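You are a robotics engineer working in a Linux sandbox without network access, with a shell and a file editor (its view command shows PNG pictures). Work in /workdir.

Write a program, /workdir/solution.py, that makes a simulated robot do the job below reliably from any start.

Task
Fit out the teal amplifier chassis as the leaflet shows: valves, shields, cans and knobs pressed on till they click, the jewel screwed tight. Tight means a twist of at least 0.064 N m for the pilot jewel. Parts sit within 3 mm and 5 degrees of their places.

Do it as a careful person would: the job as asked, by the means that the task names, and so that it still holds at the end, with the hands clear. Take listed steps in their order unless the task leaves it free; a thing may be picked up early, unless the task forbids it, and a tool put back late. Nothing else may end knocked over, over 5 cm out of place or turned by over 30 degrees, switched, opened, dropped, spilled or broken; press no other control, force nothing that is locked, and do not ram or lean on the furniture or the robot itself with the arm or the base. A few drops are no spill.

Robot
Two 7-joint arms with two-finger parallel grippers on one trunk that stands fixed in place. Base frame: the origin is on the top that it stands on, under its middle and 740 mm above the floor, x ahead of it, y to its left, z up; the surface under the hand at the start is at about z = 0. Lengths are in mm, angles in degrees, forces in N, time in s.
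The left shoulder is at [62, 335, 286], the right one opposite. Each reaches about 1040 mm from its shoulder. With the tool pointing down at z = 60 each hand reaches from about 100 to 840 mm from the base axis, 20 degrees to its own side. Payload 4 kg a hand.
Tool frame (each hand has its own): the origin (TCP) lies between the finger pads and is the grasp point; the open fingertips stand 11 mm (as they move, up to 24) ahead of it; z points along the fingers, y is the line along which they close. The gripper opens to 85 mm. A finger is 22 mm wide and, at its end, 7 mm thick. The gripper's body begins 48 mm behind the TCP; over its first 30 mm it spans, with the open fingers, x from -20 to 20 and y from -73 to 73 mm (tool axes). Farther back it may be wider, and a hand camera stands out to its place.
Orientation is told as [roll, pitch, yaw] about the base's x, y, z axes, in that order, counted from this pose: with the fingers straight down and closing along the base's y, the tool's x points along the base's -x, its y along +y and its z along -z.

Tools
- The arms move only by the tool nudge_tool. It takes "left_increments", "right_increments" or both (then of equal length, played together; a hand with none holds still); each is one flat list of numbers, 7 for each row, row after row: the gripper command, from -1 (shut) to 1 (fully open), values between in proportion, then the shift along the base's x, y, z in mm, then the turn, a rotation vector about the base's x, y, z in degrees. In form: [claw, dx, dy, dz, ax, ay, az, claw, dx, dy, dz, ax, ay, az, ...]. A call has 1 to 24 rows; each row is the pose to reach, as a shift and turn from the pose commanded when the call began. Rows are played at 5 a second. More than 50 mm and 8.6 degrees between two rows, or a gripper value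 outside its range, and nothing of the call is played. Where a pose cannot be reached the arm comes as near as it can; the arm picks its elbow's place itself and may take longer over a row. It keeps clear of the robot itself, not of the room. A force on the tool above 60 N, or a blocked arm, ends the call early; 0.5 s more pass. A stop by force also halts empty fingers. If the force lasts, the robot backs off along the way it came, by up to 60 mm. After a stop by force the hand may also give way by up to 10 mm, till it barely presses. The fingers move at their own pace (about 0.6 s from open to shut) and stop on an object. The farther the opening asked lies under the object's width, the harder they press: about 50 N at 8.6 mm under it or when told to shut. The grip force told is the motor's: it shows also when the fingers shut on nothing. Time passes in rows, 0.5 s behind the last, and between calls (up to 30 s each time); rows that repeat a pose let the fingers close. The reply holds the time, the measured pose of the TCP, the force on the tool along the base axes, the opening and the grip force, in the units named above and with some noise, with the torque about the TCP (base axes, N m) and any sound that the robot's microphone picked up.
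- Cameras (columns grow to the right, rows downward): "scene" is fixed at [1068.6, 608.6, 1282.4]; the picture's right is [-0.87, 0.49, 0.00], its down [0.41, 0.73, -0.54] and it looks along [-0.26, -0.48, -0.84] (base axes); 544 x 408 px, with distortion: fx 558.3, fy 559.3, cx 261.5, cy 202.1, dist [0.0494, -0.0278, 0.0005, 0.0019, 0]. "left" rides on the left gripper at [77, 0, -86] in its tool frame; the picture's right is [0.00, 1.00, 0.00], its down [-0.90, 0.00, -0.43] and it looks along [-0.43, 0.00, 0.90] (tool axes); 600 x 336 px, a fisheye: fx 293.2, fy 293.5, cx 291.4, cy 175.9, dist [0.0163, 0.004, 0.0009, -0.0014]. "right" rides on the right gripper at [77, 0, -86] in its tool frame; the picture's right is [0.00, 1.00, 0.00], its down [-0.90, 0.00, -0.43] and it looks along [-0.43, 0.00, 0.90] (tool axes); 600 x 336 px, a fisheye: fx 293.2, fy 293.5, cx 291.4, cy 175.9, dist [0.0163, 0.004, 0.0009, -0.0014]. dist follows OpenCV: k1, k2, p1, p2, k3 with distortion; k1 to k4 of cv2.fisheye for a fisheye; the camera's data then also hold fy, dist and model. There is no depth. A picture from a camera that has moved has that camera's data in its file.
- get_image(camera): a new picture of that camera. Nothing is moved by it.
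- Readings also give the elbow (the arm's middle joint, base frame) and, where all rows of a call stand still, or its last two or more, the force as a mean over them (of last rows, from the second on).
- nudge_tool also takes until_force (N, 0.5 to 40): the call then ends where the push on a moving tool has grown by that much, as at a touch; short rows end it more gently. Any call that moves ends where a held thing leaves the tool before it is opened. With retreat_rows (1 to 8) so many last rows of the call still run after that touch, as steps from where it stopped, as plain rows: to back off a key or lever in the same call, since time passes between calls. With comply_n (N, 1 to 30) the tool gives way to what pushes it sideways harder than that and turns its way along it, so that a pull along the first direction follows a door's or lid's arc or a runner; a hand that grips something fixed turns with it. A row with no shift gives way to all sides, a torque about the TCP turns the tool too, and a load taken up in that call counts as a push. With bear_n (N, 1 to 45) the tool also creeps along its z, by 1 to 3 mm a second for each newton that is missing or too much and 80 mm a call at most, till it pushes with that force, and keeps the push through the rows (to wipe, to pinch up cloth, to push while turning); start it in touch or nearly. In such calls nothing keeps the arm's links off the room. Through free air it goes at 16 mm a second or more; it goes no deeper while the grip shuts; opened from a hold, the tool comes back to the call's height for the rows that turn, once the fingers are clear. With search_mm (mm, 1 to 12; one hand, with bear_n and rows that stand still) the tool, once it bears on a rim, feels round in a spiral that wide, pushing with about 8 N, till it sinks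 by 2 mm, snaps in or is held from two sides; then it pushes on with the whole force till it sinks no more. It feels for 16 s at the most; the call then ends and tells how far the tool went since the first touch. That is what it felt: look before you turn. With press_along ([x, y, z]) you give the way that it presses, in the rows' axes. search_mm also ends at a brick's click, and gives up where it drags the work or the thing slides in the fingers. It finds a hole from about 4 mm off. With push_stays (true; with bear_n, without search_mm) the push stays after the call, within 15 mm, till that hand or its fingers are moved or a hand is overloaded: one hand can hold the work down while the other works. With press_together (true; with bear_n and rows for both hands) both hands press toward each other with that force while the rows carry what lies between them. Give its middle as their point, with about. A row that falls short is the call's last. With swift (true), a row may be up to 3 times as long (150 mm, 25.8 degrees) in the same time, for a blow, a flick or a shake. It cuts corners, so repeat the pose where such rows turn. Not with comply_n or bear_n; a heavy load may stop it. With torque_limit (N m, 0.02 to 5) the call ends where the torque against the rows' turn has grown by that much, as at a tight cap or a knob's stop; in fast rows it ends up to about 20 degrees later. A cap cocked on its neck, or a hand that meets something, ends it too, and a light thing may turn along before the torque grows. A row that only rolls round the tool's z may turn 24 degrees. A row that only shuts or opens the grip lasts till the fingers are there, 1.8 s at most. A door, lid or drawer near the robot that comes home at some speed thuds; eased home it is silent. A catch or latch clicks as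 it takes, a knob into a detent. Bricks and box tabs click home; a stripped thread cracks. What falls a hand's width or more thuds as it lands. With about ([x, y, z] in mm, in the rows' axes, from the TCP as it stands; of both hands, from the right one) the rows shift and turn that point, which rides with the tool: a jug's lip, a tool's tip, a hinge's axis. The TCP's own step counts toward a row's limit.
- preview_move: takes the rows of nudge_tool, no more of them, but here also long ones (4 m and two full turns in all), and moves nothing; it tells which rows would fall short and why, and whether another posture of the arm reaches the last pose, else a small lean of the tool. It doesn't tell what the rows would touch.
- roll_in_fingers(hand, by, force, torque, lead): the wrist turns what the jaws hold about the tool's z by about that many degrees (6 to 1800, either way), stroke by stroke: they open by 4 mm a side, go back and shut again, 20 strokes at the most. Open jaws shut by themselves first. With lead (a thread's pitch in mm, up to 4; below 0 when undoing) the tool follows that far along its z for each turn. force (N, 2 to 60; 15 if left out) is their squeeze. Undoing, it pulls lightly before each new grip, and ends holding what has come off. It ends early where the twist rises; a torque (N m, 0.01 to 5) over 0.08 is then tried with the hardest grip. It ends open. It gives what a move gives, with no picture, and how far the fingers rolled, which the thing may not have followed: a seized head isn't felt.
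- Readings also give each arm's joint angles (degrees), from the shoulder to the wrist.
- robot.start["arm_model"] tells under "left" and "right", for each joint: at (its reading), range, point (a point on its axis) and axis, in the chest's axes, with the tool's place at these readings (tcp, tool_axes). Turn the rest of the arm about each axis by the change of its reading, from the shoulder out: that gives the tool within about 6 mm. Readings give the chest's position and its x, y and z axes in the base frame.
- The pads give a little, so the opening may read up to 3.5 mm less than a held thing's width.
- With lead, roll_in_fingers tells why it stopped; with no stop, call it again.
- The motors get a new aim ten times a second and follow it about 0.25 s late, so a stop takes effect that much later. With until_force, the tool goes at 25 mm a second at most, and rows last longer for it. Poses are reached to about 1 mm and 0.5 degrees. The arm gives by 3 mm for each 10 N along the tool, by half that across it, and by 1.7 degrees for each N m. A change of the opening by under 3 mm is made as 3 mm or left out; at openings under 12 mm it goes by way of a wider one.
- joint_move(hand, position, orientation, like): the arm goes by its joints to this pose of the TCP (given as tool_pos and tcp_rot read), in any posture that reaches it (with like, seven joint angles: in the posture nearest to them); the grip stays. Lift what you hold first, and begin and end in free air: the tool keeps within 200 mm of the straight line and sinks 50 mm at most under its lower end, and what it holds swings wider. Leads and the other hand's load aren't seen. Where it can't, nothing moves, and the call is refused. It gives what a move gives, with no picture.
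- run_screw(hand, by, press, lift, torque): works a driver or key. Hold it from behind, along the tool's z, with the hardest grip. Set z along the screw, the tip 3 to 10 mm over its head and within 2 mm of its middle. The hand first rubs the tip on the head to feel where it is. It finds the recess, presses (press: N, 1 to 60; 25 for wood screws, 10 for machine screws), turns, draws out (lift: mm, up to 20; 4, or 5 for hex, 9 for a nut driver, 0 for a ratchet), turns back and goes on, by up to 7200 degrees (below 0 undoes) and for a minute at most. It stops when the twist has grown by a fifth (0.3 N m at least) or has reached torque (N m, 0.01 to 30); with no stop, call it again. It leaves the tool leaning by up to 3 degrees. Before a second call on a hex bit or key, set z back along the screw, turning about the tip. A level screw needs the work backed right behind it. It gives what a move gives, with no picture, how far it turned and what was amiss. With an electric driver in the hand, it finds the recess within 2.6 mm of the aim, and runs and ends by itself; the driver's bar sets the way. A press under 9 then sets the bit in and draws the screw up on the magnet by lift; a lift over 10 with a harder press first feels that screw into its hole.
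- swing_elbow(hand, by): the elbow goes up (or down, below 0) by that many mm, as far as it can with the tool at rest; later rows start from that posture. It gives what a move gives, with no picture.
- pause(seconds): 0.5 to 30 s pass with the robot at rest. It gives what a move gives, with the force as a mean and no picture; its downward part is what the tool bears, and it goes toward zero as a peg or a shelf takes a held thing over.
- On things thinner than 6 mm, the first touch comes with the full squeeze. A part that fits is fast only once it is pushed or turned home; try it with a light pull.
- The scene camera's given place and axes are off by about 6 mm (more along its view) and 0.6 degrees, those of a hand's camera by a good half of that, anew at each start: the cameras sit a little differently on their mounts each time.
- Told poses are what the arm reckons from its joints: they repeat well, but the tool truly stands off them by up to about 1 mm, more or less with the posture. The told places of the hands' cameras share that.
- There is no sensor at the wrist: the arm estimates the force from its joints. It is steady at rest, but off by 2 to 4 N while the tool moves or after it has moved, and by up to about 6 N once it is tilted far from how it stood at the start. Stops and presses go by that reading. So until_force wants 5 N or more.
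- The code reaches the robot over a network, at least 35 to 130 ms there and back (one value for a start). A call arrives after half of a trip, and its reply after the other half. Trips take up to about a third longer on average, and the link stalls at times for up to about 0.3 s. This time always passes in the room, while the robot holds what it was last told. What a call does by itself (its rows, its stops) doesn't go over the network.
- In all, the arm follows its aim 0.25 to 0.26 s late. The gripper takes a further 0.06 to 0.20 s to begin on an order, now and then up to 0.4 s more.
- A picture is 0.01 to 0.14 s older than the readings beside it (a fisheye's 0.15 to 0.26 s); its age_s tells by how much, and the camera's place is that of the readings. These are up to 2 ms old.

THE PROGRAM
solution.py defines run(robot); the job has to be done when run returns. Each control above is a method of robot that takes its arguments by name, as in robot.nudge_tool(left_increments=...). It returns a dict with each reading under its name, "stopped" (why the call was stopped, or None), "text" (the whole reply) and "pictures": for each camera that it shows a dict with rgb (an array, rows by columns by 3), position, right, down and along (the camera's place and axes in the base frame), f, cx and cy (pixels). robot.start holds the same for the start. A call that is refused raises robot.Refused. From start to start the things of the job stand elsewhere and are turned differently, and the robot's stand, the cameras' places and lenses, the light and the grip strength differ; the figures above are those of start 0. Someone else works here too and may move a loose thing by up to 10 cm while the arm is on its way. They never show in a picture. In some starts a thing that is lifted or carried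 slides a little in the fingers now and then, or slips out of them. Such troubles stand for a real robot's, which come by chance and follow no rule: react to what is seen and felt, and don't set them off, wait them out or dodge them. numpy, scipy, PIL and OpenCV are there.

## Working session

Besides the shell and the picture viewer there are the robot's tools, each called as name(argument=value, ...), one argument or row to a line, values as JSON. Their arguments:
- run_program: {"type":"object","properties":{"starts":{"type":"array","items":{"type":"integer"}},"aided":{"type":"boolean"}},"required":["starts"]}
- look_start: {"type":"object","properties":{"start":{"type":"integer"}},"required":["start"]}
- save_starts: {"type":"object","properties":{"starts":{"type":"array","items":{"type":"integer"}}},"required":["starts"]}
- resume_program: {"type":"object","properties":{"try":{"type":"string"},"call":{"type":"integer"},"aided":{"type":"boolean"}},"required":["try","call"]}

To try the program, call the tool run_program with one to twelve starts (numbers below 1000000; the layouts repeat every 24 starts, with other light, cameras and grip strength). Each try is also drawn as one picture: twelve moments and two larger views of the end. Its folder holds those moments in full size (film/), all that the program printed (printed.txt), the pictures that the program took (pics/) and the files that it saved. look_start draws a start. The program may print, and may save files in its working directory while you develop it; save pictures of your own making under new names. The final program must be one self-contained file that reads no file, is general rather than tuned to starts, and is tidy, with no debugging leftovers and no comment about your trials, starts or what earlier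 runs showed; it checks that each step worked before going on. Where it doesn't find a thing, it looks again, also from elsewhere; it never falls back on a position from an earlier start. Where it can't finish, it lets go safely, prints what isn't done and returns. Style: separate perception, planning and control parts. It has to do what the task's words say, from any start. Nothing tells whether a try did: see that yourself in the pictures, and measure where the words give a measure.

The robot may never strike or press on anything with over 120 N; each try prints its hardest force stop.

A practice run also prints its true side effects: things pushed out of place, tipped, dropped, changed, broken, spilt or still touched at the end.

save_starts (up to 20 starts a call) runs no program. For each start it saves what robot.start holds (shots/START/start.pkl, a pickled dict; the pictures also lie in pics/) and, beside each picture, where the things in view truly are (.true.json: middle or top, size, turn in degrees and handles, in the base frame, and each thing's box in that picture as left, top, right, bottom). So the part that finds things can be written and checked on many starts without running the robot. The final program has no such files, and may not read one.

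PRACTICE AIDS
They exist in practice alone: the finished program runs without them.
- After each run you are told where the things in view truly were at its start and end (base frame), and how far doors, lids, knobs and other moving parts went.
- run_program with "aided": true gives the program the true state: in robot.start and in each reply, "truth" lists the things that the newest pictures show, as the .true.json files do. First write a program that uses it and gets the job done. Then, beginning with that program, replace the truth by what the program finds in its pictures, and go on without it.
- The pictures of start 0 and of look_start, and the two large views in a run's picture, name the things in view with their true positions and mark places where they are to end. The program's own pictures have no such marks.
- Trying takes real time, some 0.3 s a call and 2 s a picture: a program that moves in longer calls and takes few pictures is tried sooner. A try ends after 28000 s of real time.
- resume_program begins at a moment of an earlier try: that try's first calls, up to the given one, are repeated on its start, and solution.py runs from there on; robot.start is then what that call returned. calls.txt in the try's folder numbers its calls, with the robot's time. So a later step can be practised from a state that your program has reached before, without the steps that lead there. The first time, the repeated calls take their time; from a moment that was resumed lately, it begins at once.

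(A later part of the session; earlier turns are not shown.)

```bash
cd /workdir && cat src/b3_view.py src/b4_fit.py src/b5_bench.py
```

```text
PIXELS_PER_MM = 1.5


@dataclass(eq=False)
class Camera:
    """A hand camera. The mount is its true pose in its told one."""
    mount: np.ndarray = field(default_factory=lambda: np.eye(4))


@dataclass(eq=False)
class Sighting:
    """A thing in one view: its cells by kind, the ray to its middle and its axis (short where unsure)."""
    view: "View"
    cells: np.ndarray
    local_ray: np.ndarray
    local_axis: np.ndarray

    @property
    def kind(self):
        return KINDS[int(np.argmax(self.cells))]

    @property
    def ray(self):
        return self.view.pose[:3, :3] @ self.local_ray

    @property
    def axis(self):
        return self.view.pose[:3, :3] @ self.local_axis

    def at_height(self, z):
        return self.view.eye + self.ray * (z - self.view.eye[2]) / min(self.ray[2], -0.01)


class View:
    """What the network finds in a hand camera's picture of things that lie at about some distance."""

    def __init__(self, picture, camera, opening, distance, load=None):
        self.camera, self.lens, self.range = camera, Fisheye(picture), 1.7 * distance
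        axes = np.column_stack([picture["right"], picture["down"], picture["along"]])
        self.told = pose_of(picture["position"], Rotation.from_matrix(axes).as_matrix())
        rgb = np.ascontiguousarray(picture["rgb"])
        scale = min(PIXELS_PER_MM * distance / picture["f"], 1.4)
        size = [16 * round(pixels * scale / 16) for pixels in rgb.shape[1::-1]]
        chances, to_middle, axes = segment(cv2.resize(rgb, size, interpolation=cv2.INTER_AREA if scale < 0.9 else cv2.INTER_LINEAR))
        self.cell = 2 * np.divide(rgb.shape[1::-1], size)
        hidden = finger_mask(self.lens, camera.mount, opening, rgb.shape[:2], load) | (cv2.blur(rgb, (5, 5)).max(axis=-1) < 3)
        self.clear = cv2.resize(hidden.astype(np.float32), chances.shape[1::-1], interpolation=cv2.INTER_AREA) == 0
        self.clear[[0, -1]] = self.clear[:, [0, -1]] = False
        cells = np.dstack(np.indices(self.clear.shape)[::-1])
        self.part_chance = chances[..., 1:1 + len(PART_KINDS)].sum(axis=-1)
        fixture_chance = chances[..., 1:1 + len(KINDS)].sum(axis=-1) - self.part_chance
        self.sightings, self.outlines = [], {}
        for loose, chance, usable in ((True, self.part_chance, self.clear),
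                                      (False, fixture_chance, self.clear & (self.part_chance < 0.3))):
            inside = usable & (chance > 0.5)
            self.sightings += self._group((cells + to_middle)[inside], chances[inside], axes[inside])
            self.outlines[loose] = self._trace(chance, usable, cells, cells + to_middle)
        self.percent = np.round(100 * chances).astype(np.uint8)

    @property
    def pose(self):
        return self.told @ self.camera.mount

    @property
    def eye(self):
        return self.pose[:3, 3]

    def _rays(self, cells):
        return self.lens.rays((cells + 0.5) * self.cell - 0.5)

    def _group(self, votes, chances, axes):
        """Things are where many cells agree on a middle."""
        margin = 12
        heap = np.zeros(np.add(self.clear.shape, 2 * margin), np.float32)
        np.add.at(heap, tuple(np.clip(np.round(votes[:, ::-1]).astype(int) + margin, 0, np.subtract(heap.shape, 1)).T), 1)
        heap = cv2.GaussianBlur(heap, (0, 0), 2)
        peaks = np.argwhere((heap == cv2.dilate(heap, np.ones((9, 9)))) & (heap > 0.35))[:, ::-1] - margin
        if not len(peaks):
            return []
        distances = np.linalg.norm(votes[:, None] - peaks, axis=-1)
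        sightings = []
        for k in range(len(peaks)):
            members = (distances.argmin(axis=1) == k) & (distances[:, k] < 7)
            if members.sum() >= 12:
                ray = self._rays(np.median(votes[members], axis=0))
                to_ray = turn(np.cross(UP, ray), angle_between(UP, ray))
                sightings.append(Sighting(self, chances[members, 1:1 + len(KINDS)].sum(axis=0), ray,
                                          to_ray @ axes[members].mean(axis=0)))
        return sightings

    def _trace(self, chance, usable, cells, votes):
        """Rays to where the chance passes one half, and to the middle of the thing that each point belongs to."""
        points, middles = [], []
        for a, b in itertools.permutations((slice(1, None), slice(None, -1))):
            for inner, outer in ((a, b), ((slice(None), a), (slice(None), b))):
                edge = usable[inner] & usable[outer] & (chance[inner] > 0.5) & (chance[outer] <= 0.5)
                share = (chance[inner][edge] - 0.5) / (chance[inner][edge] - chance[outer][edge])
                points.append(cells[inner][edge] + share[:, None] * (cells[outer][edge] - cells[inner][edge]))
                middles.append(votes[inner][edge])
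        return self._rays(np.concatenate(points)), self._rays(np.concatenate(middles))

    def sample(self, values, points):
        """A map's values where points appear, and whether each point is within range and in the picture's clear part."""
        local = (np.asarray(points) - self.eye) @ self.pose[:3, :3]
        cells = np.clip((self.lens.project(local) + 0.5) / self.cell, 0, np.subtract(self.clear.shape[::-1], 1)).astype(int)
        rows, columns = cells[..., 1], cells[..., 0]
        return values[rows, columns], self.clear[rows, columns] & (np.linalg.norm(local, axis=-1) < self.range)

    def chance_of(self, name):
        return self.percent[..., CLASSES.index(name)] / np.float32(100)

    def outline_near(self, body, reach, most=70):
        """Rays (camera axes) of the outline points that belong to a body and lie within reach of its outline."""
        rays, middles = self.outlines[body.kind in PART_KINDS]
        local = body.moved(np.linalg.inv(self.pose))
        rays = rays[np.linalg.norm(middles * np.linalg.norm(local.centre) - local.centre, axis=1)
                    < reach + 6 + body.kind.length / 6]
        rays = rays[abs(outline_gap(local, np.zeros(3), rays)) < reach]
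        return rays[np.linspace(0, len(rays) - 1, min(len(rays), most)).astype(int)]


def outline_gap(body, eyes, rays):
    """How far each ray passes outside a body's outline; below 0 it meets the body."""
    around = np.linspace(0, 2 * np.pi, 32, endpoint=False)
    across = unit(np.cross(rays, body.axis + 1e-6))
    lengthwise = np.cross(rays, across)
    foot = body.at(0) - eyes
    beside = dot(across, foot)[:, None] * np.cos(around) + dot(lengthwise, foot)[:, None] * np.sin(around)
    rise = (lengthwise @ body.axis)[:, None] * np.sin(around)
    girth = np.sqrt(np.maximum(1 - rise ** 2, 0))
    extents = [functools.reduce(np.maximum, (height * rise + radius * girth for height, radius in piece))
               for piece in body.kind.pieces]
    return np.min([-(beside + extent).min(axis=1) for extent in extents], axis=0)


def fit_outlines(build, spread, views, reaches=(6, 2.5)):
    """Fit the values, from zero, for which the bodies of build(values) match the outlines in the views.

    The spread tells how far each value is expected to be from zero. Returns the values and
    the number of outline points that they explain.
    """
    values, explained = np.zeros(len(spread)), 0
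    for reach in reaches:
        traced = [[view.outline_near(body, reach) for view in views] for body in build(values)]
        count = sum(len(rays) for per_view in traced for rays in per_view)

        def misfit(trial):
            bodies, poses = build(trial), [view.pose for view in views]
            gaps = [outline_gap(body, np.repeat([pose[:3, 3] for pose in poses], [len(rays) for rays in per_view], axis=0),
                                np.concatenate([rays @ pose[:3, :3].T for rays, pose in zip(per_view, poses)]))
                    for body, per_view in zip(bodies, traced)]
            gaps = np.concatenate(gaps) / (reach / 5)
            return np.concatenate([np.sign(gaps) * np.sqrt(np.log1p(gaps ** 2)) * reach / 5, trial / spread])

        if count < 8:
            return values, 0
        result = least_squares(misfit, values, x_scale=spread, ftol=1e-3, max_nfev=12)
        values, explained = result.x, int(np.sum(abs(result.fun[:count]) < 0.7))
    build(values)
    return values, explained


def fit_body(body, views, spread=(6, 6, 6, 20, 20), **options):
    """A body fitted to its outlines, and the number of points that it explains."""
    frame = frame_along(body.axis)

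    def build(values):
        return [Body(body.kind, body.centre + values[:3], unit(frame @ [*np.radians(values[3:]), 1]))]

    values, explained = fit_outlines(build, np.array(spread, float), views, **options)
    return build(values)[0], explained


def meeting_point(sightings):
    """The point nearest to the sightings' rays, and its largest distance from one of them."""
    across = np.array([np.eye(3) - np.outer(s.ray, s.ray) for s in sightings])
    eyes = np.array([s.view.eye for s in sightings])
    point = np.linalg.lstsq(across.sum(axis=0), np.einsum("nij,nj->i", across, eyes), rcond=None)[0]
    return point, np.linalg.norm(np.einsum("nij,nj->ni", across, point - eyes), axis=1).max()


def match_sightings(sightings):
    """Group the sightings of one thing from different views, the best borne out groups first."""
    eyes, rays = np.array([s.view.eye for s in sightings]), np.array([s.ray for s in sightings])
    shares = unit([s.cells for s in sightings])
    groups = []
    for i, j in itertools.combinations(range(len(sightings)), 2):
        if shares[i] @ shares[j] < 0.4 or sightings[i].view is sightings[j].view or angle_between(rays[i], rays[j]) < 10:
            continue
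        point, miss = meeting_point([sightings[i], sightings[j]])
        if miss < 5 and 0 < point[2] < 125:
            misses = np.linalg.norm(np.cross(point - eyes, rays), axis=1)
            near = [k for k in np.argsort(-misses) if misses[k] < 8 and shares[k] @ (shares[i] + shares[j]) > 0.6]
            group = list({sightings[k].view: k for k in near}.values())
            groups.append((np.sum(1 - misses[group] / 12) - max(point[2] - 35, 0) / 200, group))
    free, result = set(range(len(sightings))), []
    for _, group in sorted(groups, reverse=True):
        if len(group) > 1 and free.issuperset(group):
            free -= set(group)
            result.append([sightings[k] for k in group])
    return result


def body_from(group, views):
    """The body that a group of sightings shows; its `sureness` tells how clear it is which end is its foot."""
    kind = KINDS[int(np.argmax(sum(s.cells for s in group)))]
    centre, voted = meeting_point(group)[0], sum(s.axis for s in group)
    start = Body(kind, centre, unit(voted))
    if np.linalg.norm(voted) < 0.75 * len(group):
        trials = [start] + [Body(kind, centre, turn(UP, yaw)[:, 0]) for yaw in range(0, 180, 20)]
        start = max(trials, key=lambda trial: sum(len(view.outline_near(trial, 2.5, 1000)) for view in views))
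    body, explained = fit_body(start, views)
    if body.axis @ voted < 0:
        body, explained = fit_body(Body(kind, body.centre, -body.axis), views)
    body.sureness, body.evidence = float(body.axis @ voted), explained
    return body


def find_layout(template, views):
    """The level pose in which most of a template's bodies are sighted, and how many of them are."""
    heights = {body.kind: body.centre[2] for body in template}
    sightings = [s for view in views for s in view.sightings if s.kind in heights and s.ray[2] < -0.45]
    if len(sightings) < 2:
        return None, 0
    points = np.array([s.at_height(heights[s.kind])[:2] for s in sightings])
    own = np.array([body.centre[:2] for body in template])
    alike = np.array([[s.kind is body.kind for body in template] for s in sightings])
    best = (0, None, None)
    for yaw in range(0, 360, 2):
        origins = (points[:, None] - own @ turn(UP, yaw)[:2, :2].T)[alike]
        support = np.maximum(1 - np.sum((origins[:, None] - origins) ** 2, axis=-1) / 14 ** 2, 0)
        k = np.argmax(support.sum(axis=1))
        if support[k].sum() > best[0]:
            best = (support[k].sum(), level_pose(*np.average(origins, 0, support[k]), yaw), support[k] > 0)
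    return best[1], len(set(np.nonzero(alike)[1][best[2]]))


def fit_layout(pose, template, views, cameras=(), reaches=(8, 4, 2)):
    """Refine a template's level pose and, with it, the mounts of some cameras. Also returns the points explained."""
    mounts = [camera.mount for camera in cameras]

    def build(values):
        for k, camera in enumerate(cameras):
            camera.mount = mounts[k] @ small_pose(values[3 + 6 * k:9 + 6 * k])
        return [body.moved(pose @ level_pose(*values[:3])) for body in template]

    values, explained = fit_outlines(build, np.array([5, 5, 2] + [4, 4, 4, 0.6, 0.6, 0.6] * len(cameras)), views, reaches)
    return pose @ level_pose(*values[:3]), explained


def centred_in_hand(body, tool):
    """A body in the tool's frame, once the closing fingers have drawn it to their middle."""
    local = body.moved(np.linalg.inv(tool))
    return Body(body.kind, local.centre * [1, 0, 1], unit(local.axis * ([0, 1, 0] if abs(local.axis[1]) > 0.7 else [1, 0, 1])))


def find_held(expected, view, tool):
    """The part between the fingers in the tool's frame, where it may have slid or swung; None if it doesn't show."""
    pivot, across = expected.centre - expected.axis * (expected.axis @ (expected.centre - [0, 0, 12])), np.cross([0, 1, 0], expected.axis)

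    def build(values):
        swing = turn([0, 1, 0], values[2])
        centre = pivot + swing @ (expected.centre - pivot) + values[0] * expected.axis + values[1] * across
        return [Body(expected.kind, centre + [0, values[3], 0], swing @ expected.axis).moved(tool)]

    values, explained = fit_outlines(build, np.array([1.0, 0.4, 1.0, 0.3]), [view], (8, 4, 2))
    held = build(values)[0].moved(np.linalg.inv(tool))
    return Body(held.kind, held.centre * [1, 0, 1], held.axis, evidence=explained) if explained > 15 else None


def settle(body, views):
    """A body that nearly stands or lies on the table, the board or the deck is taken to do so exactly."""
    for level in (0, BOARD_TOP, DECK_TOP):
        spot = (*body.centre[:2], level)
        for ideal, turns in ((standing(body.kind, spot), 0.01), (lying(body.kind, spot, heading_of(body.axis)), 10)):
            if abs(ideal.centre[2] - body.centre[2]) < 2.2 and angle_between(ideal.axis, body.axis) < 3 + 500 / body.kind.length:
                fitted = fit_body(ideal, views, (3, 3, 0.01, 0.01, turns), reaches=(2.5,))[0]
                return Body(body.kind, fitted.centre, fitted.axis, body.sureness, body.evidence)
    return body


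def find_leaflet(views):
    """The box of the leaflet, which leans back from an edge on the table."""
    shares = np.array(list(itertools.product([0], *[(-1.12, -0.92, -0.4, 0, 0.4, 0.92, 1.12)] * 2)))
    signs = np.where(abs(shares).max(axis=1) < 1, 1, -1)
    lean = pose_of(np.zeros(3), turn([0, 1, 0], -LEAFLET_LEAN)) @ pose_of(UP * LEAFLET_HALF[2], np.eye(3))
    trials = np.array(list(itertools.product(range(150, 850, 40), range(-400, 401, 50), range(-80, 81, 10))), float)
    for step in (12, 4, 1.5, 0):
        poses = level_pose(*trials.T) @ lean
        points, votes = apply(poses, shares * LEAFLET_HALF), 0
        for view in views:
            chance, shown = view.sample(view.chance_of("leaflet"), points)
            votes = votes + (shown * (chance - 0.3 * (signs > 0))) @ signs
        trials = trials[np.argmax(votes)] + np.array(list(itertools.product(range(-3, 4), repeat=3))) * [step, step, step / 4]
    return [(poses[np.argmax(votes)], LEAFLET_HALF)] if votes.max() > 12 else []


def find_cloth(views):
    """Boxes, strip by strip and layer upon layer, round the space that the views show to be filled with cloth."""
    columns = np.array(list(itertools.product(range(60, 1000, 10), range(-700, 700, 10))), np.float32)
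    boxes = []
    for height in range(15, 230, 30):
        points = np.column_stack([columns, np.full(len(columns), height)])
        chances, shown = np.array([view.sample(view.chance_of("cloth"), points) for view in views]).transpose(1, 0, 2)
        columns = columns[(chances * shown).sum(axis=0) > np.maximum(0.75 * shown.sum(axis=0), 1.3)]
        for strip in np.unique(columns[:, 0] // 20):
            members = columns[columns[:, 0] // 20 == strip]
            low, high = members.min(axis=0), members.max(axis=0)
            boxes.append((pose_of((*(low + high) / 2, height), np.eye(3)), (*(high - low) / 2 + 9, 22)))
    return boxes


class Bench:
    """What is known of the workplace: the poses of chassis and board, the scenery, the loose things and the fitted parts."""

    def __init__(self):
        self.chassis = self.board = None
        self.scenery, self.loose, self.fitted = [], [], []

    @property
    def part_count(self):
        return len(self.fitted) + sum(body.kind in PART_KINDS for body in self.loose)

    def seat(self, place):
        return place.seated.moved(self.chassis)

    def is_over_deck(self, point):
        local = apply(np.linalg.inv(self.chassis), [point])[0]
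        return local[2] > DECK_TOP and np.all(abs(local[:2]) < CHASSIS_BOXES[0][1][:2])

    def landmarks(self):
        """What shows at each of the chassis' places, in its own frame."""
        return list({**MOUNTS, **{place.xy: place.seated for place in self.fitted}}.values())

    def chassis_boxes(self):
        return [(self.chassis @ pose_of(middle, np.eye(3)), half) for middle, half in CHASSIS_BOXES]

    def obstacles(self, without=None, floor=True):
        boxes = self.chassis_boxes() + self.scenery
        if floor:
            boxes += [(pose_of((0, 0, LEAD_THICKNESS - 500), np.eye(3)), (2000, 2000, 500)),
                      (shifted(self.board, UP * BOARD_HALF[2]), BOARD_HALF)]
        bodies = [body.moved(self.chassis) for body in self.landmarks()] + [ring.moved(self.board) for ring in BOARD_RINGS]
        return Obstacles(boxes, bodies + [body for body in self.loose if body is not without])

    def locate_chassis(self, views):
        """Find the chassis in views of the whole bench. False if it doesn't show."""
        chassis, landmarks = find_layout(self.landmarks(), views)
        if landmarks >= 7:
            self.chassis = fit_layout(chassis, self.landmarks(), views)[0]
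        return landmarks >= 7

    def locate_furniture(self, views):
        """Find the board and the scenery in views of the whole bench. False if the board doesn't show."""
        board, rings = find_layout(BOARD_RINGS, views)
        if rings >= 4:
            self.board, self.scenery = fit_layout(board, BOARD_RINGS, views)[0], find_leaflet(views) + find_cloth(views)
        return rings >= 4

    def fitted_near(self, poses, spheres):
        """The places whose fitted parts some spheres may have touched; of two parts in one place, the outer one."""
        outer = {place.xy: place for place in self.fitted}.values()
        gaps = {place: Obstacles(bodies=[self.seat(place)]).gap(poses, spheres, 40).min() for place in outer}
        return [place for place, gap in gaps.items() if gap < max(min(gaps.values()), 0) + 10 and place.kind is not JEWEL]

    def refit_chassis(self, view):
        """Refine the chassis' pose by a close view. False if the view shows that the chassis stands elsewhere."""
        pose, explained = fit_layout(self.chassis, self.landmarks(), [view], reaches=(8, 3, 1.5))
        bare, shown = view.sample(view.chance_of("background"), apply(pose, [body.centre for body in self.landmarks()]))
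        if shown.sum() > 1 and bare[shown].mean() > 0.6:
            return False
        if explained > 50:
            self.chassis = pose
        return True

    def check_fitted(self, views):
        """Strike out the fitted parts whose mounts the views show to be bare."""
        for place in list(self.fitted):
            mouth = MOUNTS[place.xy].moved(self.chassis).at(place.mount.length)
            chances = [chance for chance, shown in (view.sample(view.chance_of(place.mount), mouth) for view in views) if shown]
            if sum(chance > 0.7 for chance in chances) >= max(2, 0.3 * len(chances)):
                self.fitted.remove(place)

    def _backing(self, body, views):
        """For each view that shows a body's place, how well it bears the body out."""
        points = body.at(np.array([0.3, 0.5, 0.7]) * body.kind.length)
        screen, result = Obstacles(self.chassis_boxes() + self.scenery), []
        for view in views:
            chance, shown = view.sample(view.part_chance if body.kind in PART_KINDS else view.chance_of(body.kind), points)
            sight = body.centre + np.arange(15, 150, 8)[:, None] * unit(view.eye - body.centre)
            if shown[1] and screen.distances(sight, 0).min() > 0:
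                result.append(chance[shown].mean())
        return result

    def update(self, views):
        """Take in the loose things that the views show, and forget those that they show to be gone. Returns the former."""
        sightings = [s for view in views for s in view.sightings
                     if s.kind in (*PART_KINDS, LEAD_PLUG) and np.linalg.norm(s.at_height(60) - view.eye) < view.range]
        taken = [body.moved(self.chassis) for body in self.landmarks() if body.kind in PART_KINDS]
        found = []
        for group in match_sightings(sightings):
            body = settle(body_from(group, [s.view for s in group]), [s.view for s in group])
            backing = self._backing(body, views)
            rivals = [other for other in taken if (body.kind, other.kind) != (SHIELD, SMALL_VALVE)] + found
            if body.evidence > 30 and backing and np.mean(backing) > 0.55 and not any(map(body.overlaps, rivals)):
                found.append(body)
        for old in self.loose:
            for body in filter(old.overlaps, found):
                if body.kind is old.kind:
                    body.sureness += np.clip(old.sureness, 0, 0.7) * (body.axis @ old.axis)
                    body.axis, body.sureness = np.copysign(1, body.sureness) * body.axis, abs(body.sureness)
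        kept = [(old, self._backing(old, views)) for old in self.loose if not any(map(old.overlaps, found))]
        self.loose = found + [old for old, backing in kept if len(backing) < 2 or max(backing) > 0.5]
        return found
```

```bash
cd /workdir && cat src/c_kinematics.py src/d1_routes.py src/d3_planner.py; cat dev/wrap.py dev/x_spiral.py; cat build.py
```

```text
# ======================================================================================
# Planning
# ======================================================================================

SHOULDERS = {"left": np.array([61.0, 333.0, 286.0]), "right": np.array([61.0, -333.0, 286.0])}
UPPER_ARM, FOREARM, WRIST_TO_TCP = 421.0, 314.3, 309.5
LONGEST_REACH = 728.0


class Posture:
    """The elbow-up posture of an arm for one tool pose or many.

    `least_bend` is what is left of the wrist's bend wherever the elbow swings; at zero the wrist may turn inside out.
    """

    def __init__(self, side, poses):
        z = poses[..., :3, 2]
        self.wrist = poses[..., :3, 3] - WRIST_TO_TCP * z
        span = self.wrist - SHOULDERS[side]
        self.reach = np.linalg.norm(span, axis=-1)
        along = np.minimum((UPPER_ARM ** 2 - FOREARM ** 2 + self.reach ** 2) / (2 * self.reach), UPPER_ARM)
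        level = unit(np.cross(UP, span))
        self.elbow = (SHOULDERS[side] + along[..., None] * unit(span)
                      + np.sqrt(UPPER_ARM ** 2 - along ** 2)[..., None] * np.cross(unit(span), level))
        forearm = unit(self.wrist - self.elbow)
        hinge = unit(np.cross(forearm, z))
        back = -poses[..., :3, 1]
        self.stoop = np.degrees(np.arcsin(dot(self.elbow - SHOULDERS[side], np.cross(level, UP)) / UPPER_ARM))
        self.sense = np.sign(SHOULDERS[side][1])
        self.ahead, self.across, self.heading = span[..., 0], -self.sense * poses[..., 1, 3], heading_of(span)
        self.fold = angle_between(self.elbow - SHOULDERS[side], forearm)
        self.swing = np.degrees(np.arctan2(dot(np.cross(level, hinge), forearm), dot(level, hinge)))
        self.bend = angle_between(forearm, z)
        self.least_bend = angle_between(span, z) - angle_between(span, forearm)
        self.twist = np.degrees(np.arctan2(dot(np.cross(hinge, back), z), dot(hinge, back)))

    @property
    def joints(self):
        return np.stack([-self.sense * self.heading, self.stoop, 0 * self.stoop, self.fold, self.sense * self.swing,
                         self.bend, self.sense * self.twist], axis=-1)

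    @property
    def ease(self):
        """Distance from the nearest limit, in degrees or thirds of a centimetre; below 0 is out of reach."""
        return np.min([(LONGEST_REACH - self.reach) / 3, (self.ahead - 90) / 3, (330 - self.across) / 3, self.stoop - 14,
                       135 - self.fold, 113 - self.bend, self.least_bend - 8, 168 - abs(self.twist)], axis=0)


def hand_spheres(opening, held=None):
    """Spheres (x, y, z, radius) in the tool frame that fill the fingers, the rest of the hand and what it holds."""
    tip, half = tip_ahead(opening), opening / 2
    finger = [(x, half + y, tip - 0.5, 0.5) for x in (-10.5, 0, 10.5) for y in (0.5, 6.5)]
    finger += [(x, half + 3.5, tip - back, 3.5) for x in (-7.5, 0, 7.5) for back in (4, 11, 18, 26, 34)]
    finger += [(x, half + 9.5, tip - back, 3.5) for x in (-6, 6) for back in (11, 20, 30)]
    finger += [(x, half + 7, tip - 45, 7) for x in (-10, 10)] + [(x, half + 19, tip - 48, 7) for x in (-6, 6)]
    knuckle, rocker = np.array([half + 19, tip - 48]), np.array([50 + opening / 7.5, -66 - opening / 4])
    finger += [(x, *(knuckle + share * (rocker - knuckle)), 8 + 2 * share) for x in (-6, 6) for share in (0.25, 0.5, 0.75, 1)]
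    finger += [(x, (half + 7) * (1 - share) + 13 * share, (tip - 45) * (1 - share) - 80 * share, 7)
               for x in (-12, 12) for share in (0.25, 0.5)]
    rest = [(0, y, -69, 21) for y in (-20, 0, 20)] + [(0, y, -92, 21) for y in (-26, 26)]
    rest += [(0, 0, -z, 40) for z in (128, 160, 195)] + [(0, 0, -z, 47) for z in (235, 275, 310)]
    rest += [(-46, y, -z, 13) for y in (-9, 9) for z in (95, 116)] + [(52, 0, -118, 13)]
    rest += [(x, y, -z, 14) for y in (-6, 6) for x, z in ((73, 102), (84, 96), (80, 114), (91, 108))]
    rest += [(66, y, -157, 19) for y in (-30, 0, 30)]
    spheres = finger + [(x, -y, z, r) for x, y, z, r in finger] + [(x, y, z, r + 4) for x, y, z, r in rest]
    if held:
        radius, length = held.kind.radius, held.kind.length
        spheres += [(*centre, radius) for centre in held.at(np.linspace(0.6 * radius, length - 0.6 * radius, 7))]
    return np.array(spheres)


def is_open_above(poses, spheres, obstacles):
    """For each tool pose, whether nothing hangs over the hand, so that it can come and go straight from above."""
    return np.all([obstacles.gap(shifted(poses, UP * rise), spheres, 8) > rise / 40 for rise in range(40, 241, 40)], axis=0)


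def arm_gap(side, poses, spheres, obstacles, enough=15.0):
    """For each tool pose, the least distance of the hand's spheres and of the arm from the obstacles."""
    posture = Posture(side, poses)
    gaps = [obstacles.gap(poses, spheres, enough)]
    for end, radius in ((posture.wrist, 62), (SHOULDERS[side], 78)):
        limb = posture.elbow[..., None, :] + np.arange(0, 0.81, 0.1)[:, None] * (end - posture.elbow)[..., None, :]
        gaps.append(obstacles.distances(limb, radius, enough).min(axis=-1))
    return np.min(gaps, axis=0)


def split_turn(rotation):
    """A tool's orientation as a lean from straight down (a rotation vector) after a turn about the vertical."""
    z = rotation[:, 2]
    lean = unit(np.cross(-UP, z)) * angle_between(-UP, z)
    level = Rotation.from_rotvec(-lean, degrees=True).as_matrix() @ rotation @ TOOL_DOWN
    return lean, heading_of(level[:, 0])


def glide(start, goal, step=12.0, turn_step=2.4, extra_turns=0):
    """Poses from start (left out) to goal in a straight line, with so many whole extra turns about the vertical."""
    (lean_a, yaw_a), (lean_b, yaw_b) = split_turn(start[:3, :3]), split_turn(goal[:3, :3])
    yaw = wrap(yaw_b - yaw_a) + 360 * extra_turns
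    shift = goal[:3, 3] - start[:3, 3]
    count = int(np.ceil(max(np.linalg.norm(shift) / step, np.hypot(yaw, 1.15 * np.linalg.norm(lean_b - lean_a)) / turn_step, 1)))
    share = np.arange(1, count + 1) / count
    leans = Rotation.from_rotvec(lean_a + share[:, None] * (lean_b - lean_a), degrees=True).as_matrix()
    return pose_of(start[:3, 3] + share[:, None] * shift, leans @ turn(UP, yaw_a + share * yaw) @ TOOL_DOWN)


def within_reach(side, poses, reach=LONGEST_REACH):
    """The poses, drawn level toward the shoulder till the wrist is within some reach of it."""
    span = Posture(side, poses).wrist - SHOULDERS[side]
    level = span * (1 - UP)
    excess = np.linalg.norm(level, axis=-1) - np.sqrt(np.maximum(reach ** 2 - span[..., 2] ** 2, 0))
    return shifted(poses, -unit(level) * np.maximum(excess, 0)[..., None])


def twists_along(side, poses, twist):
    """The last joint's angle along a path that begins with it at `twist`."""
    return twist + np.cumsum(wrap(np.diff(Posture(side, poses).twist, prepend=twist)))


def legs_through(side, corners, twist):
    """Glides from corner to corner that turn the way round that the last joint allows, and that joint's angles."""
    legs, twists = [], [twist]
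    for start, goal in itertools.pairwise(corners):
        turns = round(twists_along(side, glide(start, goal), twists[-1])[-1] / 360)
        legs.append(within_reach(side, glide(start, goal, extra_turns=turns)))
        twists.extend(twists_along(side, legs[-1], twists[-1]))
    return legs, np.array(twists)


def plan_route(side, start, goal, twist, spheres, obstacles):
    """Legs of a free way from start to goal, as low as may be: up, across and down. None if there is none.

    Where the straight way across strains the arm, the route passes a point halfway with the tool upright.
    """
    ends = np.array([start, goal])
    needed = arm_gap(side, ends, spheres, obstacles) - 0.5
    enough_ease, routes = min(Posture(side, ends).ease.min(), 0) - 2, []
    for detour, rise in itertools.product((False, True), (0, 25, 50, 80, 120, 170, 230, 300)):
        corners = list(shifted(ends, UP * np.maximum(ends[:, 2, 3].min() + rise - ends[:, 2, 3], 0)[:, None]))
        if detour:
            across = np.concatenate(legs_through(side, corners, twist)[0])
            middle = across[len(across) // 2]
            corners.insert(1, within_reach(side, pose_of(middle[:3, 3], turn(UP, split_turn(middle[:3, :3])[1]) @ TOOL_DOWN), 640))
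        legs, twists = legs_through(side, [start, *corners, goal], twist)
        path = np.concatenate(legs)
        away = np.linalg.norm(path[:, None, :3, 3] - ends[:, :3, 3], axis=-1)
        gaps, wanted = arm_gap(side, path, spheres, obstacles), np.minimum((needed + np.maximum(away - 40, 0) / 8).min(axis=1), 12)
        if np.all(gaps >= np.minimum(wanted, wanted / 3)):
            ease = min(Posture(side, path).ease.min(), 172 - abs(twists[1:]).max(), enough_ease)
            routes.append((ease + min((gaps - wanted).min(), 0), legs))
            if routes[-1][0] >= enough_ease:
                break
    return max(routes, key=lambda route: route[0])[1] if routes else None


def camera_aimed(target, direction, distance, yaw):
    """The tool pose whose camera sees the target from a direction, at the middle of the picture's free part."""
    rotation = turn(UP, yaw) @ TOOL_DOWN
    sight = rotation @ CAMERA_IN_TOOL[:3, :3] @ unit([0, -0.12, 1])
    lean = unit(np.cross(sight, -direction)) * angle_between(sight, -direction)[..., None]
    rotation = Rotation.from_rotvec(lean, degrees=True).as_matrix() @ rotation
    return pose_of(target + np.asarray(distance)[..., None] * direction - rotation @ CAMERA_IN_TOOL[:3, 3], rotation)


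def plan_look(side, start, target, wanted, distance, spheres, obstacles, used=()):
    """A tool pose near `start` that shows the target from about the wanted direction, and not from a used one.

    Returns the pose, the direction and the camera's distance, or None.
    """
    azimuth, slant, yaw, stretch = np.array(list(itertools.product(range(0, 360, 20), (8, 22, 36, 48), range(0, 360, 30), (1, 1.25)))).T
    directions = turn(UP, azimuth) @ turn([0, 1, 0], slant) @ UP
    poses = camera_aimed(target, directions, distance * stretch, yaw)
    turning = np.linalg.norm(turn_vector(poses[:, :3, :3] @ start[:3, :3].T), axis=1)
    lean = angle_between(poses[:, :3, 2], -UP)
    cost = angle_between(directions, wanted) + turning / 10 + 60 * (stretch - 1) + lean / 8
    for direction in used:
        cost += 3 * np.maximum(32 - angle_between(directions, direction), 0)
    order = np.argsort(cost)
    order = order[(Posture(side, poses[order]).ease > 5) & (lean[order] < 52)]
    for batch in np.array_split(order, 8):
        ends = np.linspace(0.15, 0.9, 12)[:, None] * distance * directions[batch, None]
        free = (arm_gap(side, poses[batch], spheres, obstacles) > 13) & (obstacles.distances(target + ends, 0).min(axis=1) > -8)
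        free[free] = is_open_above(poses[batch[free]], spheres + [0, 0, 0, 12], obstacles)
        if free.any():
            best = batch[np.argmax(free)]
            return poses[best], directions[best], distance * stretch[best]
    return None


@dataclass
class Move:
    """One arm takes a part by a grasp and carries it to a goal: its seat on the chassis, or a stop on the board."""
    merit: float
    side: str
    part: Body
    grasp: np.ndarray
    goal: Body
    final: bool


def hover_for(kind):
    """How high over its seat a part is clear of what it goes on."""
    return 66.0 if kind is SHIELD else 22.0


class Planner:
    """Chooses the next move. A part that cannot go straight to its seat is first stood up, or laid down another way.

    `balked` holds the points where a grasp has failed.
    """

    GOOD_MERIT = 9.0
    COST_OF_STOP = 3.0

    def __init__(self, bench):
        self.bench, self.balked = bench, []
        self.chance = np.random.default_rng(0)

    def free_spots(self, part, near, room, count):
        """Well spaced points on the board with some room round them: the roomy ones and those near a point first."""
        grid = apply(self.bench.board, [(x, y, BOARD_TOP) for x in range(-135, 136, 15) for y in range(-345, 346, 15)])
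        free = self.bench.obstacles(part, floor=False).distances(grid + 6 * UP, 0, room + 35)
        cost = np.where(free > room, np.linalg.norm(grid - near, axis=1) / 8 - free, np.inf)
        spots = []
        while len(spots) < count and np.isfinite(cost.min()):
            spots.append(grid[np.argmin(cost)])
            cost[np.linalg.norm(grid - spots[-1], axis=1) < 60] = np.inf
        return spots

    def upright_stops(self, part, near):
        return [standing(part.kind, spot) for spot in self.free_spots(part, near, part.kind.radius + 12, 8)]

    def lying_stops(self, part, near):
        """Places to lay a part, with its foot toward each of some headings."""
        spots = self.free_spots(part, near, part.kind.length / 2 + 10, 5)
        return [lying(part.kind, spot, heading) for spot in spots for heading in (180, 120, 240, 60, 300, 0)]

    def stops_for(self, part):
        """Places to put a held part out of the way: upright, lying, or else as it hangs."""
        middle = self.bench.board[:3, 3] + (part.centre - self.bench.board[:3, 3]) * [0, 1, 0]
        lift = abs(part.axis[2]) * part.kind.length / 2 + np.hypot(*part.axis[:2]) * part.kind.radius
        hanging = [Body(part.kind, spot + UP * lift, part.axis) for spot in self.free_spots(part, middle, part.kind.length / 2 + 10, 5)]
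        return self.upright_stops(part, middle) + self.lying_stops(part, middle) + hanging

    def move_for(self, part, place, doubt=0.0):
        """The first move of the best chain that brings a part to a place, or None. Doubt varies the choice of grip."""
        obstacles, seat = self.bench.obstacles(part), self.bench.seat(place)
        grips, firmness = grips_of(part.kind)
        firmness = firmness + doubt * self.chance.standard_normal(len(grips))
        here = Holds(part, grips, obstacles)
        if max(merit.max() for merit in here.merit.values()) == -np.inf:
            return None

        def chain(start, target, outlook, cost):
            """A chain is as good as its worst move, less a cost for each stop."""
            merit, side, grip = start.link(target, firmness)
            return Move(min(merit, outlook) + merit / 50 - cost, side, part, start.poses[side][grip], target.body, cost == 0)

        targets = [(Holds(seat, grips, obstacles, hover_for(place.kind) + 10), np.inf, 0)]
        best, near = chain(here, *targets[0]), (part.centre + seat.centre) / 2
        best.merit -= 0 if part.rests_flat else 2 * self.COST_OF_STOP
        for tier, stops in enumerate((self.upright_stops, self.lying_stops), 1):
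            if best.merit > self.GOOD_MERIT - (tier - 1) * 2 * self.COST_OF_STOP:
                break
            onward = list(targets)
            for stop in stops(part, near):
                there = Holds(stop, grips, obstacles)
                outlook = max(chain(there, *target).merit for target in onward)
                if outlook > -np.inf:
                    targets.append((there, outlook, self.COST_OF_STOP + (tier - 1)))
                    best = max(best, chain(here, *targets[-1]), key=lambda move: move.merit)
                    if best.merit > self.GOOD_MERIT - tier * self.COST_OF_STOP + 1:
                        break
        return best if best.merit > -np.inf else None

    def move_aside(self, part, grips, firmness):
        """The best move that takes a part, with one of some grips, to a roomy place on the board, or None."""
        obstacles = self.bench.obstacles(part)
        here = Holds(part, grips, obstacles)
        links = [(*here.link(Holds(stop, grips, obstacles), firmness), stop) for stop in self.stops_for(part)]
        merit, side, grip, stop = max(links, key=lambda link: link[0], default=(-np.inf, None, None, None))
        return Move(merit / 10, side, part, here.poses[side][grip], stop, False) if merit > -np.inf else None

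    def move_of(self, part, place, doubt):
        """A move toward the place, or aside for a part of another kind. One that is hemmed in is taken by its ends."""
        failures = sum(np.linalg.norm(point - part.centre) < 15 for point in self.balked)
        ways = [lambda: self.move_for(part, place, doubt) if part.kind is place.kind else self.move_aside(part, *grips_of(part.kind))]
        if part.kind.length + WIDE_MARGIN < FULL_OPENING:
            ways.insert(0 if failures % 3 == 2 else 1, lambda: self.move_aside(part, *end_grips_of(part.kind)))
        return next(filter(None, (way() for way in ways)), None)

    def next_move(self, place, doubt, favoured):
        """The next move toward filling a place, or None. Parts astray on the deck come first, parts in the way last."""
        parts = [body for body in self.bench.loose if body.kind in PART_KINDS]
        wanted = [part for part in parts if part.kind is place.kind]
        astray = [part for part in parts if self.bench.is_over_deck(part.centre)]
        in_the_way = [part for part in parts if part not in wanted
                      and any(np.linalg.norm(part.centre - other.centre) < 40 + (part.kind.length + other.kind.length) / 2
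                              for other in wanted)]
        for group in (astray, wanted, in_the_way):
            if moves := [move for part in group if (move := self.move_of(part, place, doubt))]:
                return max(moves, key=lambda move: move.merit + 3 * (move.part in favoured))
        return None
# ---- dev recorder ----
import pickle,traceback,inspect,time as _time
CAP=1700;_run=run;LOG=[];PICS=[];CTX={}
def _r(v,n=1): return np.round(np.asarray(v,float),n).tolist()
def _stack(): return '>'.join(f.function for f in inspect.stack(0)[::-1] if f.function in Job.__dict__ and f.function not in('work','advance'))
class Rec:
    def __init__(s,robot): s.r=robot;s.start=robot.start;s.Refused=robot.Refused;s.n=0;s.last=robot.start
    def __getattr__(s,name):
        def f(**k):
            if s.n>=CAP: raise KeyboardInterrupt('call cap')
            r=getattr(s.r,name)(**k);s.n+=1;side=k.get('camera') or k.get('hand') or ('left' if 'left_increments' in k else 'right')
            e=dict(n=s.n,name=name,side=side,stack=_stack(),k=k,r={a:b for a,b in r.items() if a!='pictures'})
            job=CTX['job'];arm=job.arms[side]
            if name=='get_image':
                p=dict(r['pictures'][side]);p['jpg']=cv2.imencode('.jpg',p.pop('rgb')[...,::-1],[cv2.IMWRITE_JPEG_QUALITY,97,cv2.IMWRITE_JPEG_SAMPLING_FACTOR,cv2.IMWRITE_JPEG_SAMPLING_FACTOR_444])[1]
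                b=lambda q:(q.kind.name,q.centre,q.axis,q.sureness,q.evidence)
                e.update(pic=p,tool=arm.pose,width=arm.reading('width'),mount=arm.camera.mount,held=b(arm.held) if arm.held else None,loose=[b(q) for q in job.bench.loose],chassis=job.bench.chassis,board=job.bench.board,scenery=job.bench.scenery,fitted=[(q.kind.name,q.xy) for q in job.bench.fitted])
            else: s.last=r
            LOG.append(e);return r
        return f
TRACE=open('trace.txt','w');_print=print;BRIEF=[]
def say(*a): _print(f"[{CTX['rec'].n} t{CTX['rec'].last['time']:.0f}]",*a,file=TRACE,flush=True)
def print(*a): say(*a);BRIEF.append(f"[{CTX['rec'].n}] "+' '.join(map(str,a)))
def _truth(kind,centre):
    for e in LOG[::-1][:1]:
        c=[t for t in e['r'].get('truth',[]) if t['name']==kind.name]
        c=[t for t in c if np.linalg.norm(t['centre']-centre)<130]
        if c: return min(c,key=lambda t:np.linalg.norm(t['centre']-centre))
def _wrap(cls,name,before=None,after=None):
    g=getattr(cls,name)
    def f(self,*a,**k):
        st=before(self,*a,**k) if before else None
        r=g(self,*a,**k)
        if after: after(self,r,st,*a,**k)
        return r
    setattr(cls,name,f)
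def _err(b):
    t=_truth(b.kind,b.centre)
    return f"err {_r(b.centre-t['centre'])} tilt {b.tilt:.0f}/{t['tilt']}" if t else ''
def _pick(s,m):
    g=np.linalg.inv(m.part.frame)@m.grasp
    say('PICK',m.side,m.part.kind.name,_r(m.part.centre,0),_err(m.part),f"sure {m.part.sureness:.1f} lean {angle_between(m.grasp[:3,2],-UP):.0f} grip {angle_between(g[:3,2],-UP):.0f} merit {m.merit:.1f} ->",'SEAT' if m.final else ('UP' if m.goal.tilt<1 else 'LIE',_r(m.goal.centre,0)))
_wrap(Job,'pick',_pick)
_fh=find_held
def find_held(old,view,tool):
    h=_fh(old,view,tool)
    say('  held',_err(old.moved(tool)),'| seen',*(('foot moved',_r(h.at(0)-old.at(0)),f"{angle_between(h.axis,old.axis):.0f} ev {h.evidence}") if h else ()));return h
def _foot(arm): return _r(apply(np.linalg.inv(CTX['job'].bench.chassis),[arm.held.moved(arm.pose).at(0)])[0]) if arm.held else None
def _push(s,r,st,f,floor):
    F=s.reading('force')-s.unloaded
    CTX.setdefault('td',[]).append(f"{_foot(s) or _r(s.pose[2,3])}@{F[2]:.0f}/{np.hypot(*F[:2]):.0f}{'S' if 'snap' in s.sounds else ''}".replace(' ',''))
def _flush(*a,**k):
    if CTX.get('td'): t=CTX.pop('td');say('  pushes',len(t),*(t if len(t)<9 else t[:3]+['..']+t[-4:]))
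    if CTX.get('ro'): t=CTX.pop('ro');say('  rolls',len(t),sum(a for a,b in t),[(a,i) for i,(a,b) in enumerate(t) if b])
_wrap(Arm,'push',None,_push)
_wrap(Arm,'rise',_flush)
_wrap(Arm,'untangle',lambda s:say('  UNTANGLE',s.side,_r(s.reading('joint angles'),0),round(s.sag)))
_wrap(Arm,'feel_round',None,lambda s,r,st,*a:CTX.setdefault('td',[]).append(f"spiral{_foot(s)}".replace(' ','')))
_wrap(Arm,'roll',None,lambda s,r,st,*a,**k:CTX.setdefault('ro',[]).append(r))
_wrap(Job,'press_top',None,lambda s,r,st,p:say('  PRESS_TOP',p.kind.name,r))
_wrap(Job,'recover',lambda s:say('  RECOVER',[(a.side,a.reply['stopped'],a.sounds) for a in s.arms.values() if a.reply['stopped'] or a.sounds]))
_wrap(Job,'survey',None,lambda s,r,st:say('  survey',s.counted,len(s.bench.fitted)))
_wrap(Bench,'refit_chassis',lambda s,v:s.chassis,lambda s,r,st,v:say('  refit',r,_r(apply(np.linalg.inv(st)@s.chassis,[(*CTX['place'].xy,0)])[0][:2]-CTX['place'].xy),_r(heading_of(s.chassis[:3,0]))))
_wrap(Job,'advance',lambda s,p:CTX.update(place=p))
_wrap(Job,'get_to_know_bench',None,lambda s,r,st:say('chassis',_r(s.bench.chassis[:2,3]),_r(heading_of(s.bench.chassis[:3,0])),len(s.bench.scenery),s.bench.part_count))
_wrap(Job,'__init__',None,lambda s,r,st,*a:CTX.update(job=s))
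def run(robot):
    CTX['rec']=Rec(robot);t=_time.process_time()
    try: _run(CTX['rec'])
    except KeyboardInterrupt: print('CAP')
    except BaseException: print(traceback.format_exc())
    print('cpu',round(_time.process_time()-t),'calls',len(LOG),'pics',sum('pic' in e for e in LOG),'MB',__import__('resource').getrusage(0).ru_maxrss//1000)
    _print('\n'.join(BRIEF)[-500:])
    pickle.dump(dict(log=LOG,start={k:v for k,v in robot.start.items() if k!='pictures'}),open('log.pkl','wb'))
import pickle,os,glob
def _state(robot):
    k=int(os.getcwd().split('start')[-1].split('_')[0]);D=pickle.load(open(f'/workdir/runs/033_start{k}/log.pkl','rb'));e=D['log'][{77:463,81:442,74:562}[k]-1]
    prev=[q for q in D['log'] if 'pic' not in q and q['n']<e['n']][-1]['r'];robot.start.update({k:v for k,v in {**D['start'],**prev}.items() if k not in robot.start})
    J=Job(robot);b=J.bench;b.chassis,b.board,b.scenery=e['chassis'],e['board'],e['scenery'];BY={k.name:k for k in KINDS}
    b.loose=[Body(BY[k],*q) for k,*q in e['loose']];b.fitted=[p for k,xy in e['fitted'] for st in LEAFLET_STEPS for p in st if p.kind.name==k and p.xy==xy]
    arm=J.arms[e['side']];arm.camera.mount=e['mount'];arm.held=Body(BY[e['held'][0]],*e['held'][1:3]);arm.opening=0
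    place=min((p for st in LEAFLET_STEPS for p in st if p.kind is arm.held.kind),key=lambda p:np.linalg.norm(b.seat(p).centre[:2]-arm.foot[:2]))
    return J,arm,place
def run(robot):
    R=lambda v,n=1:np.round(np.asarray(v,float),n).tolist()
    J,arm,place=_state(robot);seat=J.bench.seat(place);seated=tool_for(arm.held,seat,arm.pose);arm.tare()
    def tr():
        T=[t for t in arm.reply['truth'] if t['name'] in('valve shield','small valve') and np.linalg.norm(t['centre'][:2]-seat.centre[:2])<15]
        return [(t['name'][0],R(t['centre']-seat.centre,0),t['tilt']) for t in T]
    for off in OFFS:
        arm.sounds='';arm.feel_to(shifted(seated,(*off,place.rim+4)),keep_aim=True);a=R(arm.foot-seat.at(0));l=R(arm.load,0)
        arm.push(6,seated[2,3]-5);t=arm.reply['time'];b=R(arm.foot-seat.at(0));arm.feel_round(RAD,BEAR)
        print(off,a,l,b,'->',R(arm.foot-seat.at(0)),R(arm.load,0),round(arm.reply['time']-t),arm.sounds,tr(),(arm.reply['stopped'] or '')[:90])
        if 'snap' in arm.sounds: break
        arm.rise(20);print('    ',R(arm.load,0),arm.sounds,tr())
OFFS=[(0,0),(1.5,0),(-1.5,0),(0,1.5),(0,-1.5),(2,2),(-2,-2),(2,-2),(-2,2)];RAD=4;BEAR=9
"""build.py [extra files...]: concatenates src/*.py (and dev extras) into solution.py; -o other target"""
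import sys,glob
args=sys.argv[1:];out='/workdir/solution.py'
if '-o' in args: i=args.index('-o');out=args[i+1];del args[i:i+2]
open(out,'w').write(''.join(open(f).read() for f in sorted(glob.glob('/workdir/src/*.py')))+''.join('\n'+open(f).read() for f in args))
```

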